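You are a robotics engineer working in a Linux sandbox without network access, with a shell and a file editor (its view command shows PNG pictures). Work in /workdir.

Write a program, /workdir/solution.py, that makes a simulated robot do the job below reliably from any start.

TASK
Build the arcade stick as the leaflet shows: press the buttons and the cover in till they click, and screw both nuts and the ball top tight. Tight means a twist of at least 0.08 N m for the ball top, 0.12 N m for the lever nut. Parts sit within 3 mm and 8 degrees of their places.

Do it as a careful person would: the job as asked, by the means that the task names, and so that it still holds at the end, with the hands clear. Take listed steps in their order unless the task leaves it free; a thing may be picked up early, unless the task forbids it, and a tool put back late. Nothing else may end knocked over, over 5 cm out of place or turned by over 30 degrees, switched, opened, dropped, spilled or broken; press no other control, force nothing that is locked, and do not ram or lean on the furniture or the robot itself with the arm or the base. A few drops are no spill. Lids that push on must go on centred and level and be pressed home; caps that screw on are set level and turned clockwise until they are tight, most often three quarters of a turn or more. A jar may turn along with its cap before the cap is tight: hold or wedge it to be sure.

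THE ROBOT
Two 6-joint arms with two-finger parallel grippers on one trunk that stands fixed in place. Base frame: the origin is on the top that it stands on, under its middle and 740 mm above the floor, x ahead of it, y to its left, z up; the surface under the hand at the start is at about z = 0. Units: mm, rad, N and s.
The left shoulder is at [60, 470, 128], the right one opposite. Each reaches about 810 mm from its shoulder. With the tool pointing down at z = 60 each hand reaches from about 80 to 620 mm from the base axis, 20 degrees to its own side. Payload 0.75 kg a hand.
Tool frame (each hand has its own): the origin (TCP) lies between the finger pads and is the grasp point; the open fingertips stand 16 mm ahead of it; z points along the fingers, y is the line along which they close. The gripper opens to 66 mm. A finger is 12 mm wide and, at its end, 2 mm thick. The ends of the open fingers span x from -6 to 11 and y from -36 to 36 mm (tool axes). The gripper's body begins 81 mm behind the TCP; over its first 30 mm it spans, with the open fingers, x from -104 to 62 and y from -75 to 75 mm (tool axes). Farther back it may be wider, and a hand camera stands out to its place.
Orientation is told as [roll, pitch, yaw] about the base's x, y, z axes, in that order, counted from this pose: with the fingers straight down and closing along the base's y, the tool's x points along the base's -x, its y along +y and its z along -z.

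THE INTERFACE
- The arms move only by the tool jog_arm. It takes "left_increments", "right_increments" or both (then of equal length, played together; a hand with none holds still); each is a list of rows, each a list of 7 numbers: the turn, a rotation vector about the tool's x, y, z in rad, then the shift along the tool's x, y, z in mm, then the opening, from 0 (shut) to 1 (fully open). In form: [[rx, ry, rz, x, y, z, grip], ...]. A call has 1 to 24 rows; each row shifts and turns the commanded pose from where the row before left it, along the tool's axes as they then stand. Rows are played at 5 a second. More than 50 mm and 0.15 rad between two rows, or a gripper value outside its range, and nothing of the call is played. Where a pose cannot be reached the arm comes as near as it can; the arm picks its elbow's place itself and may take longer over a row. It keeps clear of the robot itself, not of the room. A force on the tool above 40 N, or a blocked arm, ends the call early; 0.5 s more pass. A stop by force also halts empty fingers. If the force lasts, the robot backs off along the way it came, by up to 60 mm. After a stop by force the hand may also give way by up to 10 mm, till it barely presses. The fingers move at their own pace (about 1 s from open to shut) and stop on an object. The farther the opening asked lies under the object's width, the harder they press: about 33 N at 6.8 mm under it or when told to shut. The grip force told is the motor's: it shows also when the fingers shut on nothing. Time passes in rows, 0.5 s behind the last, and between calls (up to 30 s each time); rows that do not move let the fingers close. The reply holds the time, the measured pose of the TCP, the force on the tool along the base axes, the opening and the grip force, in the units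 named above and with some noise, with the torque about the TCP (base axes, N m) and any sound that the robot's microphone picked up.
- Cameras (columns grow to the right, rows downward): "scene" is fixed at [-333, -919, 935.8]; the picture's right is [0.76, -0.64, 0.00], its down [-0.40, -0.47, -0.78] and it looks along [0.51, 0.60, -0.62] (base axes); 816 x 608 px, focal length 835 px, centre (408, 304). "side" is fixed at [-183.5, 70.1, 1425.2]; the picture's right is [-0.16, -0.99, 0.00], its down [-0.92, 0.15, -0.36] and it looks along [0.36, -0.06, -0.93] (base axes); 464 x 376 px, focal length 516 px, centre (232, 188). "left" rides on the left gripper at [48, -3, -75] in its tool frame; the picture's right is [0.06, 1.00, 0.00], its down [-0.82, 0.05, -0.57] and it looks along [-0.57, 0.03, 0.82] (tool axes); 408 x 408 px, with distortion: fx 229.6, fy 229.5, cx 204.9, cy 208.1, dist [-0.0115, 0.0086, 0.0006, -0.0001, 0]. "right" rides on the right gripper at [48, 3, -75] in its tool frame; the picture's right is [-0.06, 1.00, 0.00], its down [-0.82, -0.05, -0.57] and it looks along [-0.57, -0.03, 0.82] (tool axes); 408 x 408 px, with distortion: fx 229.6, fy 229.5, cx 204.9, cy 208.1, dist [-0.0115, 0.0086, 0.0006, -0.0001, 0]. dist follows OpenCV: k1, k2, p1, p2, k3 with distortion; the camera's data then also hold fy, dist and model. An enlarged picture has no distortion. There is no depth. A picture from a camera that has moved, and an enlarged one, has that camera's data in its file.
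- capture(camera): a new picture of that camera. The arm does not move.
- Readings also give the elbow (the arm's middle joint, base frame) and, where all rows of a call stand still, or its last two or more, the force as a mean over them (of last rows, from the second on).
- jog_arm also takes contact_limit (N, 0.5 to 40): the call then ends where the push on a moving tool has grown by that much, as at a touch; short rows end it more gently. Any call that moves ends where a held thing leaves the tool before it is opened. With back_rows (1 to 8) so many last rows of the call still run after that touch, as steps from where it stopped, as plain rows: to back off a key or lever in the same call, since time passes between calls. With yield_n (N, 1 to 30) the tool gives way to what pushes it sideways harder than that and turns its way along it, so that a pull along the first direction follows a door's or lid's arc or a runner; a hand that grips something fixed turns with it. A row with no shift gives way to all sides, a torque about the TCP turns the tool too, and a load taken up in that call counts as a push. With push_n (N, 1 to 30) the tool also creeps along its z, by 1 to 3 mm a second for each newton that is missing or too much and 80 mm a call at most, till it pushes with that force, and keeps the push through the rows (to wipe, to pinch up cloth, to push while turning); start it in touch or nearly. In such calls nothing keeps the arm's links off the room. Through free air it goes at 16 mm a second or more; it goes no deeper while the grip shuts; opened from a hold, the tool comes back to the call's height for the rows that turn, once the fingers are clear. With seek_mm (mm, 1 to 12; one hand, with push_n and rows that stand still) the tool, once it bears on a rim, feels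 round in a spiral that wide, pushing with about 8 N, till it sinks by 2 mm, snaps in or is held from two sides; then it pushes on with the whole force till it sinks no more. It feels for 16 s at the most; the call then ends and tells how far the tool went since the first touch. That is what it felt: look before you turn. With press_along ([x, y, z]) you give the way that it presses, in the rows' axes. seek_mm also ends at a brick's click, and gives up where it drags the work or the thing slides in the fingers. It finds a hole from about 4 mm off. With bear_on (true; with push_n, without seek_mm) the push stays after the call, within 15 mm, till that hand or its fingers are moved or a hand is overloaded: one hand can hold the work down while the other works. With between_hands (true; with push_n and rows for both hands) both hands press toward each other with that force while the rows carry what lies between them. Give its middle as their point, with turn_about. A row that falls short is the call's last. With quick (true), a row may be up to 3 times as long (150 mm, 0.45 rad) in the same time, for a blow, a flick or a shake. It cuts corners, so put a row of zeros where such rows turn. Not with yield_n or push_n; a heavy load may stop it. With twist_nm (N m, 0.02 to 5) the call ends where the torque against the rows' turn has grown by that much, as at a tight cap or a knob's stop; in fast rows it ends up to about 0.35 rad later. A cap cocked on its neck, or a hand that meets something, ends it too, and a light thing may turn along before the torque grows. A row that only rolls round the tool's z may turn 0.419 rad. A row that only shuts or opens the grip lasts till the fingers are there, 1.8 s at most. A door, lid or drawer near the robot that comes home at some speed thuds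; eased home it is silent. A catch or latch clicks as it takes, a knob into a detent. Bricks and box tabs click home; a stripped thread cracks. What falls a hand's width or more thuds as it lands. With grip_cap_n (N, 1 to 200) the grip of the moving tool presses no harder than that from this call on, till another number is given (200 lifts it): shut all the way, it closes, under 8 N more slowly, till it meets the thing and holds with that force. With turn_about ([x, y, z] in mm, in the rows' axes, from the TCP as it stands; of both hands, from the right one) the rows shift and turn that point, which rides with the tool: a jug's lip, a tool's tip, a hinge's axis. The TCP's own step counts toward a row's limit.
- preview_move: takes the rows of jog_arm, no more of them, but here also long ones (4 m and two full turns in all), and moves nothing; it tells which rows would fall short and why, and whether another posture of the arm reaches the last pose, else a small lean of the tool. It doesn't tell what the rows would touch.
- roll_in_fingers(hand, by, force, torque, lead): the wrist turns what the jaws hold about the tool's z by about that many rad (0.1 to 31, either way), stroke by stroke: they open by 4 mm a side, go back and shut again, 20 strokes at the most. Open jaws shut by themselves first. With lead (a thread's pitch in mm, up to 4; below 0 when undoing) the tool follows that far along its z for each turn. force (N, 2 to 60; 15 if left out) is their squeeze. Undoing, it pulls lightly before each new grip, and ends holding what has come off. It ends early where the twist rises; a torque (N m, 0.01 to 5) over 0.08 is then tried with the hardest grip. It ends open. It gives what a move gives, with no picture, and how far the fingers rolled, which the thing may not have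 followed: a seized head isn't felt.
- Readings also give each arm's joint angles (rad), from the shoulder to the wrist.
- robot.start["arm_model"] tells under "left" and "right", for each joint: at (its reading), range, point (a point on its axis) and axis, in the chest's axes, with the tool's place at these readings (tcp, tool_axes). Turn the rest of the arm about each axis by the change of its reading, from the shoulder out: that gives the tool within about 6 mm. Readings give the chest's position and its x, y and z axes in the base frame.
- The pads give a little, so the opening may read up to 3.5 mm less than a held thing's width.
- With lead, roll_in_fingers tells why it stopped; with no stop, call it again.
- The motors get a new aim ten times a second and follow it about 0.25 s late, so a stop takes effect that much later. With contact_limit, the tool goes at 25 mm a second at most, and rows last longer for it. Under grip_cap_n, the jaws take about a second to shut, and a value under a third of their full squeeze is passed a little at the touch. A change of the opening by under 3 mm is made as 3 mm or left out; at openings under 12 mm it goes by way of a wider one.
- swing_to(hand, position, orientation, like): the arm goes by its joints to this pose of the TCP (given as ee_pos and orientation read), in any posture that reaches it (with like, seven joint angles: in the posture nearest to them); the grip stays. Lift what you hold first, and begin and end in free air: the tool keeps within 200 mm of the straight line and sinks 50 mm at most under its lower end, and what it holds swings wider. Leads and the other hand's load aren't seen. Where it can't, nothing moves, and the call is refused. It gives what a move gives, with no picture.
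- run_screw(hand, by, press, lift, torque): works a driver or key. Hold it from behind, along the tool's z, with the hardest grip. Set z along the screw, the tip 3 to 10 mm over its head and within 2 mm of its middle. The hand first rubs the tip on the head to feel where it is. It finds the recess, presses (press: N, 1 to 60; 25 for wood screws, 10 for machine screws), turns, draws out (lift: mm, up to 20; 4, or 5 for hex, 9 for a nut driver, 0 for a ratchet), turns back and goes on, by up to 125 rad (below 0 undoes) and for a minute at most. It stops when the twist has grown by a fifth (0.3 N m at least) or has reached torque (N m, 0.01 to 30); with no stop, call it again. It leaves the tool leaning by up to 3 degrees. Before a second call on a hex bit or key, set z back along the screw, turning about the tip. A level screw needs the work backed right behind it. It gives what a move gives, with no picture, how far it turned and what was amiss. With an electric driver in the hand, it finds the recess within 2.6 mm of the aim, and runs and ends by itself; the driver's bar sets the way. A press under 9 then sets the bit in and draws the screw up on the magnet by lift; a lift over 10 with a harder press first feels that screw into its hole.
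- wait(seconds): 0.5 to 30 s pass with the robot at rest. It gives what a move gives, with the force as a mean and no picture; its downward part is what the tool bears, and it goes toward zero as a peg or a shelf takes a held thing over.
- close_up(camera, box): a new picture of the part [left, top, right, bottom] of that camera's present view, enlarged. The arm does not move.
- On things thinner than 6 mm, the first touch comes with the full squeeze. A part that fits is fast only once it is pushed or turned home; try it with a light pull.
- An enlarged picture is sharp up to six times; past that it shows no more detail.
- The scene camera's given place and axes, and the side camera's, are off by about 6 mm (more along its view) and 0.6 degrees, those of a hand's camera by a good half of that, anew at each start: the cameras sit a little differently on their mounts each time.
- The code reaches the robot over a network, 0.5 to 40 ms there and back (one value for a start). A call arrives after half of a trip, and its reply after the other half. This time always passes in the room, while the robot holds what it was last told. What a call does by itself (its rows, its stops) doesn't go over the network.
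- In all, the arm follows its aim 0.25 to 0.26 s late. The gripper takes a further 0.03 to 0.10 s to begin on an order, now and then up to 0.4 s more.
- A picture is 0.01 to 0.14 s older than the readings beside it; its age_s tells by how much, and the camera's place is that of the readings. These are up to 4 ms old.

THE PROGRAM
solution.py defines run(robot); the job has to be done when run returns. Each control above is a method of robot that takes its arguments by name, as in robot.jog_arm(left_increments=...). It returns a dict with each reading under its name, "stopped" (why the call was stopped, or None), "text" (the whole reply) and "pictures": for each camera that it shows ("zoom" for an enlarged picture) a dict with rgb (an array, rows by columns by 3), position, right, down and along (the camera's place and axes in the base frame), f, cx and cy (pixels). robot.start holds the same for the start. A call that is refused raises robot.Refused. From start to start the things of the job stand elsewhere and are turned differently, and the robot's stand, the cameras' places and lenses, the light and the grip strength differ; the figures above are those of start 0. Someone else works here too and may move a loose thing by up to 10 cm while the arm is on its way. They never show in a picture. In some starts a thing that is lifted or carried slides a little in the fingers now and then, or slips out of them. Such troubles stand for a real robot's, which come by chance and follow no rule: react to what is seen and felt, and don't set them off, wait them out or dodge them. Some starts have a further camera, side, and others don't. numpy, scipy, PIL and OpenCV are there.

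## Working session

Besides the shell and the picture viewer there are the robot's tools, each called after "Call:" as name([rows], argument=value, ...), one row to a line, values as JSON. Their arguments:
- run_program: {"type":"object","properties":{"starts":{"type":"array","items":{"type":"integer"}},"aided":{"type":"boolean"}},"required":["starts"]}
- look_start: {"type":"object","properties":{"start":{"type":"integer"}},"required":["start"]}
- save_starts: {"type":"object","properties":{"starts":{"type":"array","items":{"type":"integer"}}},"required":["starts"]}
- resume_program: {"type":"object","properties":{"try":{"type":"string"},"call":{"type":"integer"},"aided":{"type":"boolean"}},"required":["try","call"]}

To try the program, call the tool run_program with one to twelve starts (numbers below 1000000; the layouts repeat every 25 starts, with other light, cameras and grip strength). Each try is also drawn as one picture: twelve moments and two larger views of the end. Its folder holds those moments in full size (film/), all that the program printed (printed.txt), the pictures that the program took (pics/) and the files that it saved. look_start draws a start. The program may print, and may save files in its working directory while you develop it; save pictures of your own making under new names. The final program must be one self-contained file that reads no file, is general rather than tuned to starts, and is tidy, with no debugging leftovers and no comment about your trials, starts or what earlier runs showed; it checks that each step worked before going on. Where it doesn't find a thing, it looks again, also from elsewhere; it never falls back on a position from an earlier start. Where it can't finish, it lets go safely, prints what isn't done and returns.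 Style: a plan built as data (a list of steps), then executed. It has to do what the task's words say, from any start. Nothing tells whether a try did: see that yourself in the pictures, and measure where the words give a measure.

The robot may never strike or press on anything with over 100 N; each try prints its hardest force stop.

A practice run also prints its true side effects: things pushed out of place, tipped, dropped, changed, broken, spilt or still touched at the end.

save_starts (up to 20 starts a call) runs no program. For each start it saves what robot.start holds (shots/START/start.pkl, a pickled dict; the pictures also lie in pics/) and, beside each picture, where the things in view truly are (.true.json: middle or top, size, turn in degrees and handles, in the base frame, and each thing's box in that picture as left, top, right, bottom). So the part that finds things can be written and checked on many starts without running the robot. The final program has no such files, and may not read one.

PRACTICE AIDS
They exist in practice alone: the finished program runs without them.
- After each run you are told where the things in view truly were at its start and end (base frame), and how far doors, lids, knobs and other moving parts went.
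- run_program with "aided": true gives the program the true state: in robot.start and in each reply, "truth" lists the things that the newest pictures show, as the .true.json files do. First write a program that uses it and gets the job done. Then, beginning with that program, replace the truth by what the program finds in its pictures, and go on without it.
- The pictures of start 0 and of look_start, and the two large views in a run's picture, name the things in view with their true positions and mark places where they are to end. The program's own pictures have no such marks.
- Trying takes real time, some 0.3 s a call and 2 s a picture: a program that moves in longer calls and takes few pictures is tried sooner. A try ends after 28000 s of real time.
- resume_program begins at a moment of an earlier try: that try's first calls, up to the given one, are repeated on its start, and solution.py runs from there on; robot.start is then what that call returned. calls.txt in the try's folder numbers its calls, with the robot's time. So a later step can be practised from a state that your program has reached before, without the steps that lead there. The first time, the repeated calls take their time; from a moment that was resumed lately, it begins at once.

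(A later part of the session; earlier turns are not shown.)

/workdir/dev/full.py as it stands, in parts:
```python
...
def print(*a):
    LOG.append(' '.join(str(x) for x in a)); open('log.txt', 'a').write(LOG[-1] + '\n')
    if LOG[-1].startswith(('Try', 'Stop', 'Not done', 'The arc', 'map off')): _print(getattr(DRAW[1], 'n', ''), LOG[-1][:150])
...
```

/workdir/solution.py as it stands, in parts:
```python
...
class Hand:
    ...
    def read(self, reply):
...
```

View /tmp/end.png

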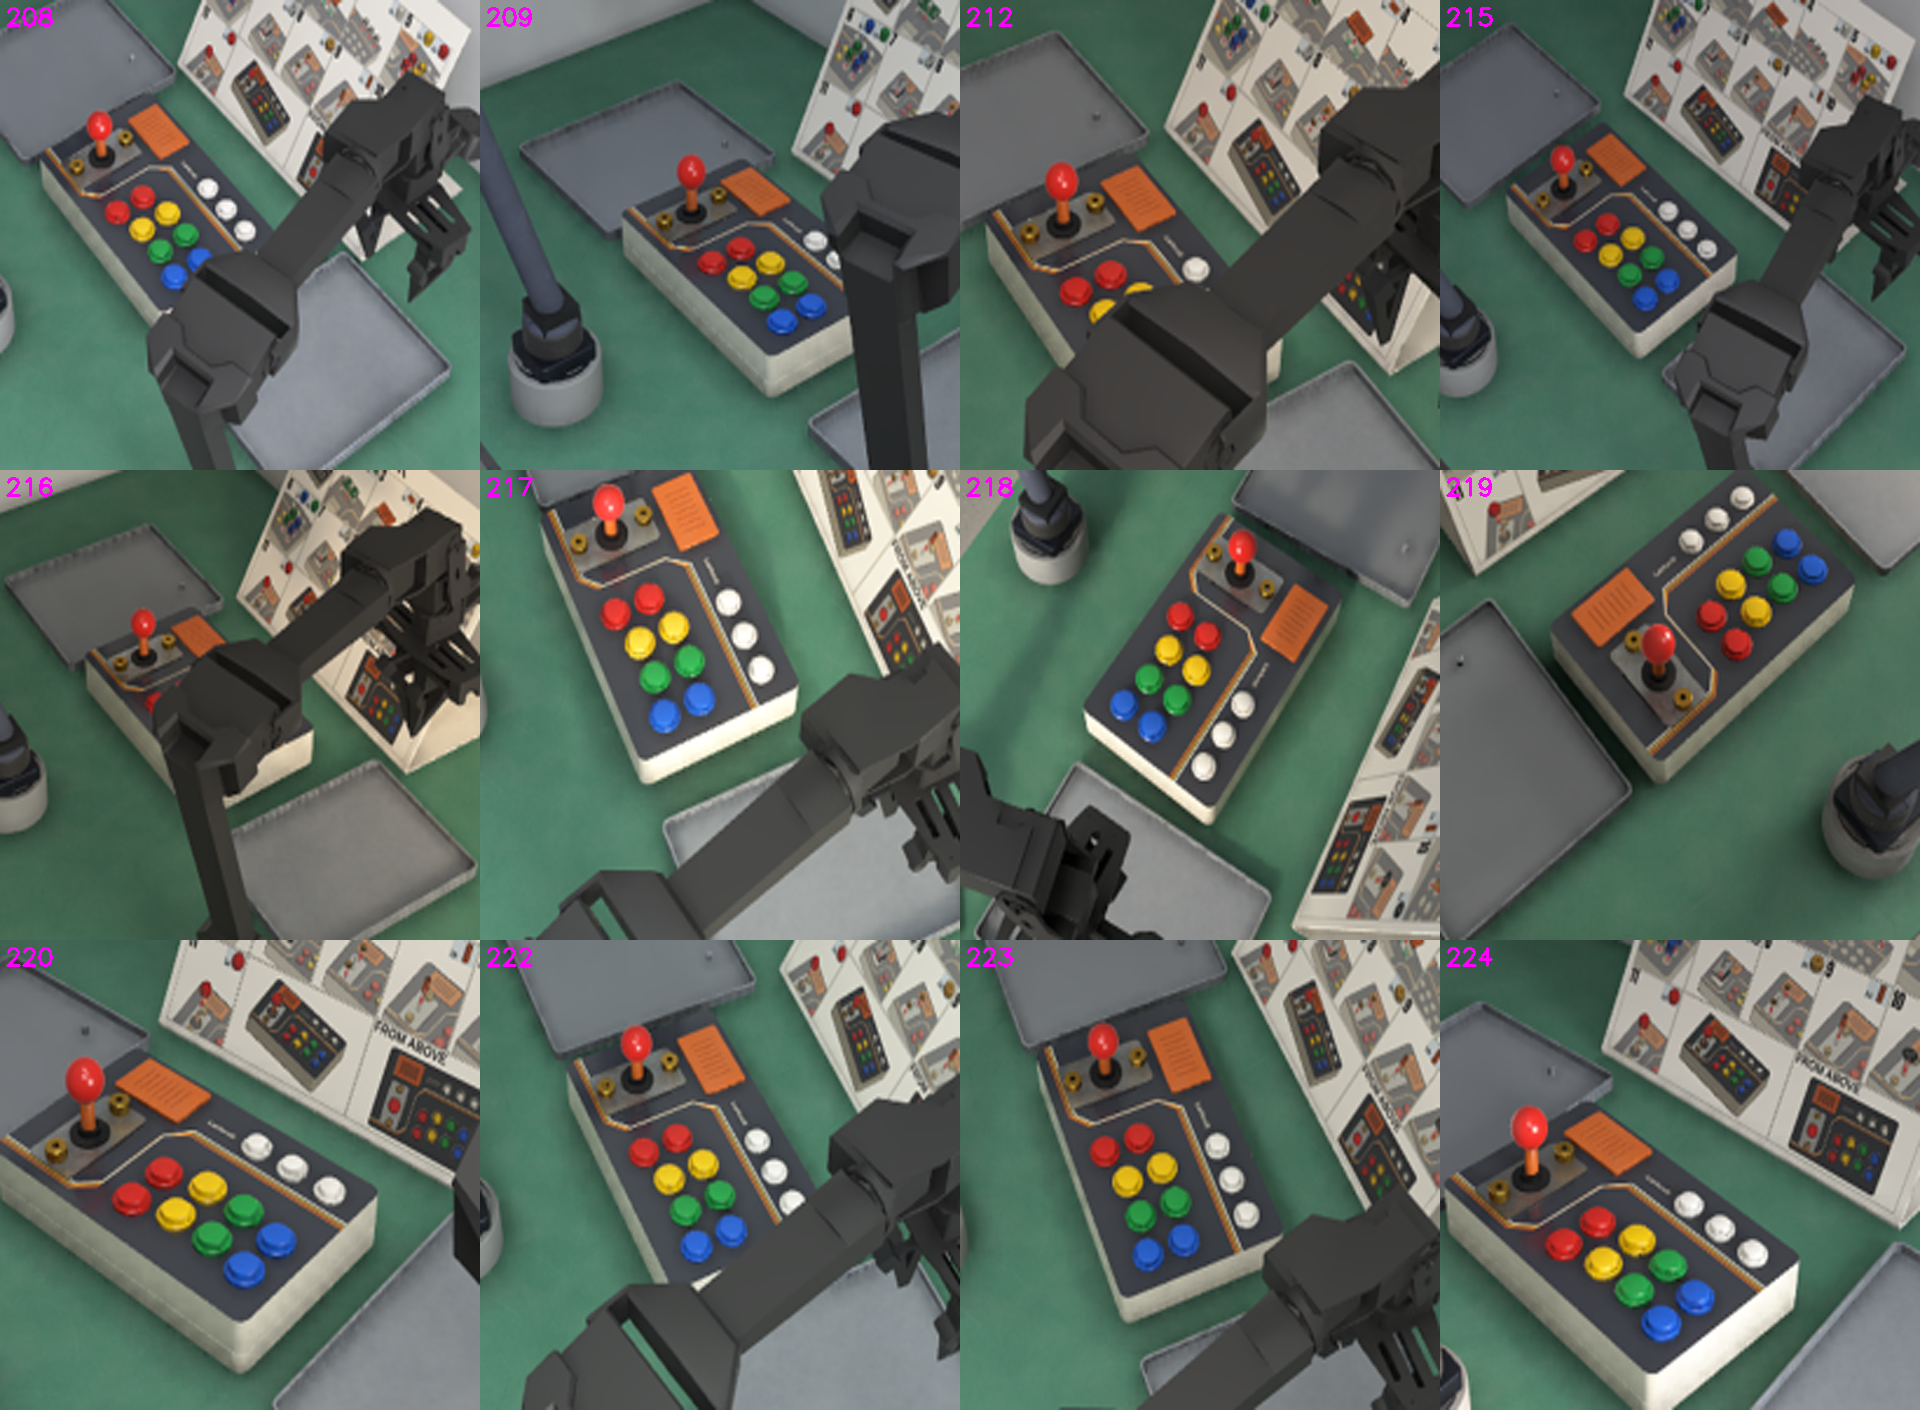

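View /tmp/last.png

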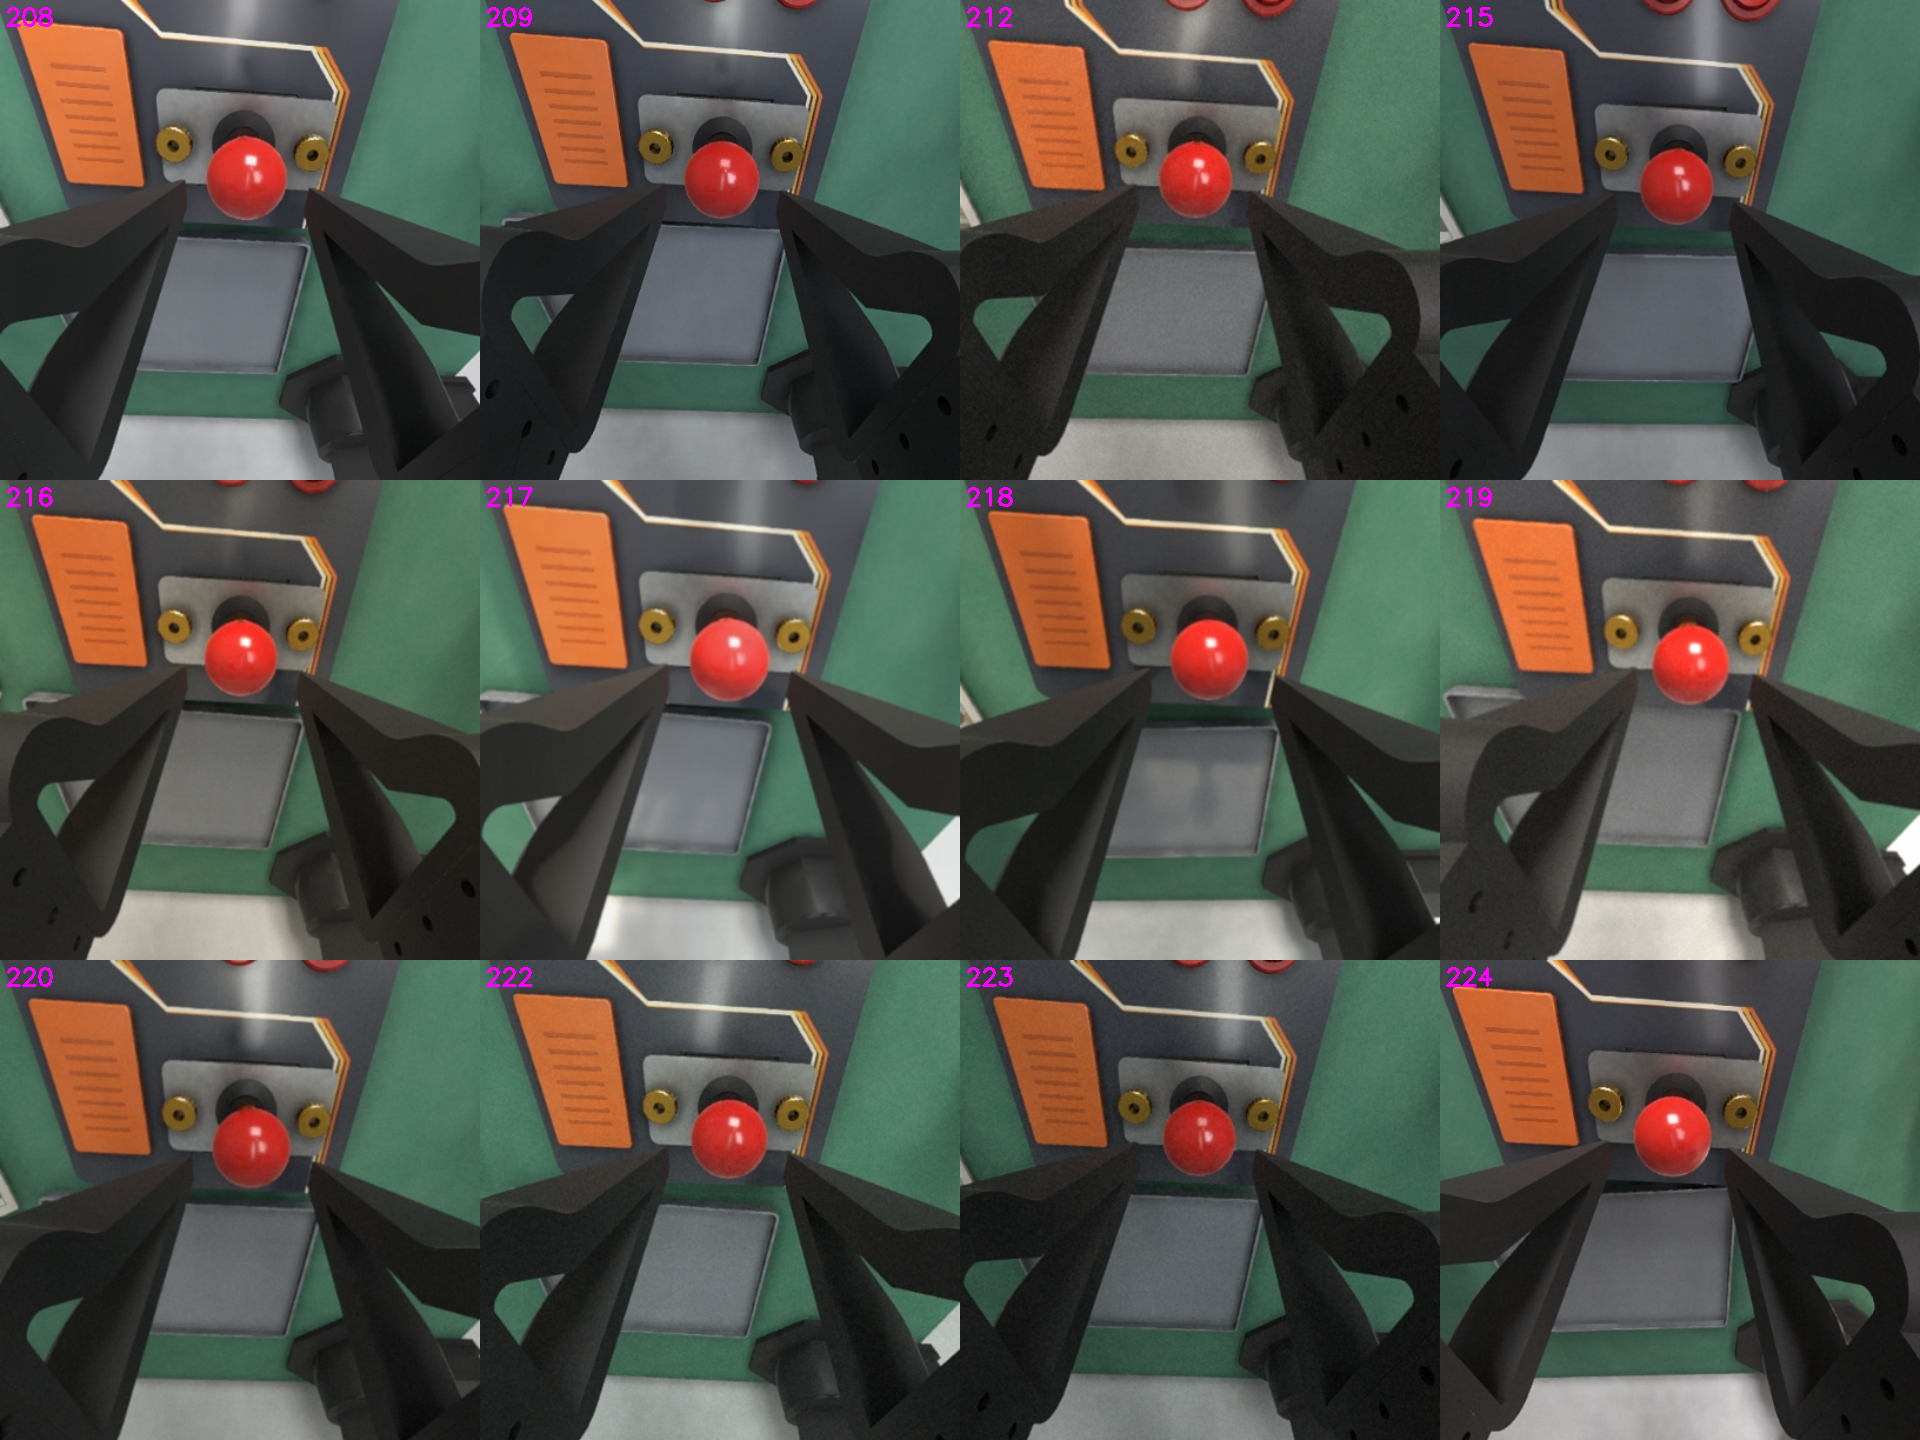

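```bash
cd /workdir; cp solution.py bak/solution_final_run047.py; awk '{d=$2-p; p=$2} $1>=640 {printf "%s:%s:%.1f ", $1, substr($4,1,2), d}' runs/047_start223/calls.txt | fold -w 230; echo; grep -rl "40 N\|force on the tool" runs/047_start223 2>/dev/null | head; echo ---; grep -n "open(\|pickle\|imread\|imwrite\|note(\|truth\|\.load(\"" solution.py | head; grep -n "print(" solution.py; grep -n "^import\|^from" solution.py; head -6 solution.py; tail -25 solution.py
```

```text
640:jo:1.5 641:cl:0.1 642:ca:0.4 643:jo:1.8 644:ca:0.1 645:jo:2.0 646:jo:1.8 647:jo:1.7 648:jo:1.8 649:jo:0.9 650:jo:2.6 651:sw:0.7 652:jo:1.8 653:ca:0.0 654:cl:0.1 655:sw:1.6 656:jo:5.4 657:jo:1.5 658:cl:0.1 659:jo:2.3 660:cl:0.0
 661:jo:2.3 662:jo:0.9 663:cl:0.0 664:jo:2.4 665:sw:1.2 666:jo:5.4 667:jo:0.9 668:cl:0.1 669:ca:0.3 670:jo:2.1 671:ca:0.0 672:jo:1.8 673:ca:0.1 674:jo:2.0 675:jo:0.9 676:jo:2.0 677:sw:0.7 678:jo:1.8 679:sw:0.8 680:jo:2.1 681:ca:0.
1 682:cl:0.1 683:sw:1.3 684:jo:1.9 685:ca:0.1 686:jo:1.8 687:jo:1.8 688:jo:0.7 689:jo:4.8 690:jo:2.1 691:jo:4.8 692:jo:2.1 693:jo:4.9 694:jo:1.9 695:jo:5.2 696:jo:1.8 697:jo:5.6 698:jo:1.7 699:jo:5.6 700:jo:1.8 701:jo:5.2 702:jo:1
.7 703:jo:5.0 704:jo:2.0 705:jo:5.0 706:jo:1.8 707:jo:4.9 708:jo:1.8 709:jo:4.7 710:jo:1.7 711:jo:2.2 712:jo:0.8 713:jo:1.5 714:jo:1.0 715:jo:0.9 716:jo:0.9 717:jo:1.0 718:jo:0.9 719:jo:1.0 720:jo:0.9 721:jo:0.9 722:jo:1.0 723:jo:
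0.9 724:jo:1.0 725:jo:1.1 726:jo:2.0 727:sw:2.1 728:jo:5.6 729:jo:3.7 730:cl:0.1 731:jo:2.2 732:cl:0.1 733:jo:2.0 734:jo:1.1 735:cl:0.1 736:jo:2.3 737:sw:1.2 738:jo:5.9 739:jo:5.3 740:jo:3.9 741:cl:0.1 742:ca:0.3 743:jo:2.0 744:ca
:0.1 745:jo:1.8 746:ca:0.1 747:jo:1.9 748:jo:4.0 749:jo:1.8 750:jo:1.7 751:jo:0.9 752:jo:2.0 753:sw:0.7 754:jo:1.8 755:ca:0.0 756:cl:0.2 757:sw:1.2 758:jo:4.1 759:ca:0.1 760:jo:1.8 761:jo:1.7 762:jo:0.8 763:jo:5.4 764:jo:1.8 765:j
o:4.9 766:jo:3.0 767:jo:5.1 768:jo:2.5 769:jo:5.0 770:jo:1.7 771:jo:5.0 772:jo:2.6 773:jo:5.7 774:jo:2.6 775:jo:6.3 776:jo:2.9 777:jo:5.3 778:jo:2.6 779:jo:6.2 780:jo:3.2 781:jo:6.3 782:jo:3.0 783:jo:1.8 784:jo:0.7 785:jo:1.4 786:
jo:1.0 787:jo:0.9 788:jo:1.2 789:jo:1.9 790:pr:0.4 791:sw:0.8 792:jo:5.4 793:jo:2.3 794:cl:0.1 795:jo:2.2 796:cl:0.1 797:jo:2.0 798:jo:0.9 799:cl:0.1 800:jo:2.2 801:sw:1.0 802:jo:5.4 803:jo:1.6 804:cl:0.0 805:ca:0.3 806:jo:2.1 807
:ca:0.0 808:jo:2.3 809:jo:1.8 810:jo:1.7 811:jo:1.8 812:jo:1.7 813:jo:0.9 814:jo:2.8 815:sw:0.8 816:jo:1.7 817:ca:0.1 818:cl:0.1 819:sw:1.2 820:jo:5.4 821:jo:1.5 822:cl:0.0 823:jo:2.3 824:cl:0.1 825:jo:2.0 826:jo:1.0 827:cl:0.0 82
8:jo:2.4 829:sw:1.0 830:jo:5.4 831:jo:1.6 832:cl:0.0 833:ca:0.3 834:jo:2.1 835:ca:0.0 836:jo:2.3 837:jo:1.8 838:jo:1.7 839:jo:1.8 840:jo:1.9 841:jo:1.0 842:jo:2.7 843:sw:0.8 844:jo:1.7 845:ca:0.1 846:cl:0.1 847:sw:1.3 848:jo:5.5 8
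49:jo:5.3 850:jo:2.8 851:cl:0.0 852:jo:2.3 853:cl:0.0 854:jo:2.0 855:jo:0.9 856:cl:0.1 857:jo:2.0 858:cl:0.0 859:sw:1.6 860:jo:4.6 861:jo:0.8 862:sw:0.7 863:jo:3.4 864:cl:0.0 865:sw:1.0 866:jo:3.4 867:sw:1.2 868:jo:5.5 869:jo:5.1 
870:cl:0.0 871:ca:0.1 872:jo:2.1 873:ca:0.0 874:jo:1.9 875:ca:0.0 876:jo:1.9 877:ca:0.0 878:jo:2.0 879:jo:5.5 880:jo:2.7 881:jo:1.8 882:jo:1.7 883:jo:1.0 884:jo:2.1 885:sw:0.8 886:jo:1.8 887:ca:0.0 888:cl:0.2 889:sw:1.5 890:jo:5.5
 891:jo:3.9 892:ca:0.1 893:jo:1.9 894:jo:1.7 895:jo:2.5 896:jo:0.8 897:jo:3.2 898:jo:2.9 899:jo:3.1 900:jo:3.0 901:jo:3.1 902:jo:2.9 903:jo:3.2 904:jo:3.0 905:jo:3.2 906:jo:2.9 907:jo:3.3 908:jo:3.1 909:jo:3.6 910:jo:3.0 911:jo:2.
8 912:jo:0.8 913:jo:2.1 914:jo:1.0 915:jo:0.9 916:jo:1.0 917:jo:0.9 918:jo:0.9 919:jo:1.0 920:jo:0.9 921:jo:1.0 922:jo:0.9 923:jo:0.9 924:jo:1.0 925:jo:0.9 926:jo:1.0 927:jo:0.9 928:jo:1.1 929:jo:2.8 930:sw:0.8 931:jo:5.1 
---
2554:                print(f"Trying again: {trouble}")
2593:        print(f"Stopped: {reason}")
2596:    print(f"Not done: {', '.join(left)}" if left else "The arcade stick is built.")
7:import re
8:from contextlib import suppress
9:from copy import copy
10:from dataclasses import dataclass
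11:from functools import cached_property, lru_cache
12:from itertools import combinations, islice, product
14:import cv2
15:import numpy as np
16:from scipy.optimize import least_squares
17:from scipy.spatial.transform import Rotation
"""Builds the arcade stick of the leaflet with two arms and their hand cameras.

Each arm first calibrates itself against the case.  Every part is then found, picked, measured
in the fingers, brought to its place on the case as the camera sees it, seated and checked.
Units are mm, rad, N and s; a pose is a 4 x 4 matrix.
"""


LEVER_SPOT, BOARD_SPOT = (LEVER_POCKET.x, LEVER_POCKET.y), (BOARD_POCKET.x, BOARD_POCKET.y)
PLAN = ([Step(BOARD, "lay", seat(BOARD_SPOT, -23.2), 23), Step(COVER, "click", seat(BOARD_SPOT, -7), 7, 3)]
        + [Step(WHITE, "click", seat(hole, -17), 17, 6, 10) for hole in SMALL_HOLES]
        + [Step(kind, "click", seat(hole, -17), 17, 6, 10)
           for kind, hole in zip((RED, RED, YELLOW, YELLOW, GREEN, GREEN, BLUE, BLUE), LARGE_HOLES)]
        + [Step(LEVER, "lay", seat(LEVER_SPOT, -27.2), 27.2)]
        + [Step(NUT, "screw", seat(stud, 2.2), 5, twist=0.12, stroke=4 * ROLL_STEP) for stud in STUDS]
        + [Step(kind, "lay", shift(0, 0, 29.3), 40, caught=27, base=LEVER) for kind in (SLEEVE, DISC)]
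        + [Step(BALL, "screw", shift(0, 0, 61.3), 8, base=LEVER, twist=0.08, stroke=10 * ROLL_STEP)])


def run(robot):
    job = Job(robot)
    try:
        job.calibrate()
        job.survey()
        for step in PLAN:
            job.carry_out(step)
    except (*SETBACKS, Defeat) as reason:
        print(f"Stopped: {reason}")
    job.withdraw()
    left = [step.kind.name for step in PLAN[len(job.room.fitted):]]
    print(f"Not done: {', '.join(left)}" if left else "The arcade stick is built.")
```

```bash
cd /workdir && cmp solution.py bak/solution_final_run047.py && echo "identical to tested build" && python3 -c "import ast;ast.parse(open('solution.py').read());print('parses')" && wc -l solution.py && grep -nE "open\(|pickle|truth|imwrite|np\.load|np\.save" solution.py | head
```

```text
identical to tested build
parses
2596 solution.py
```

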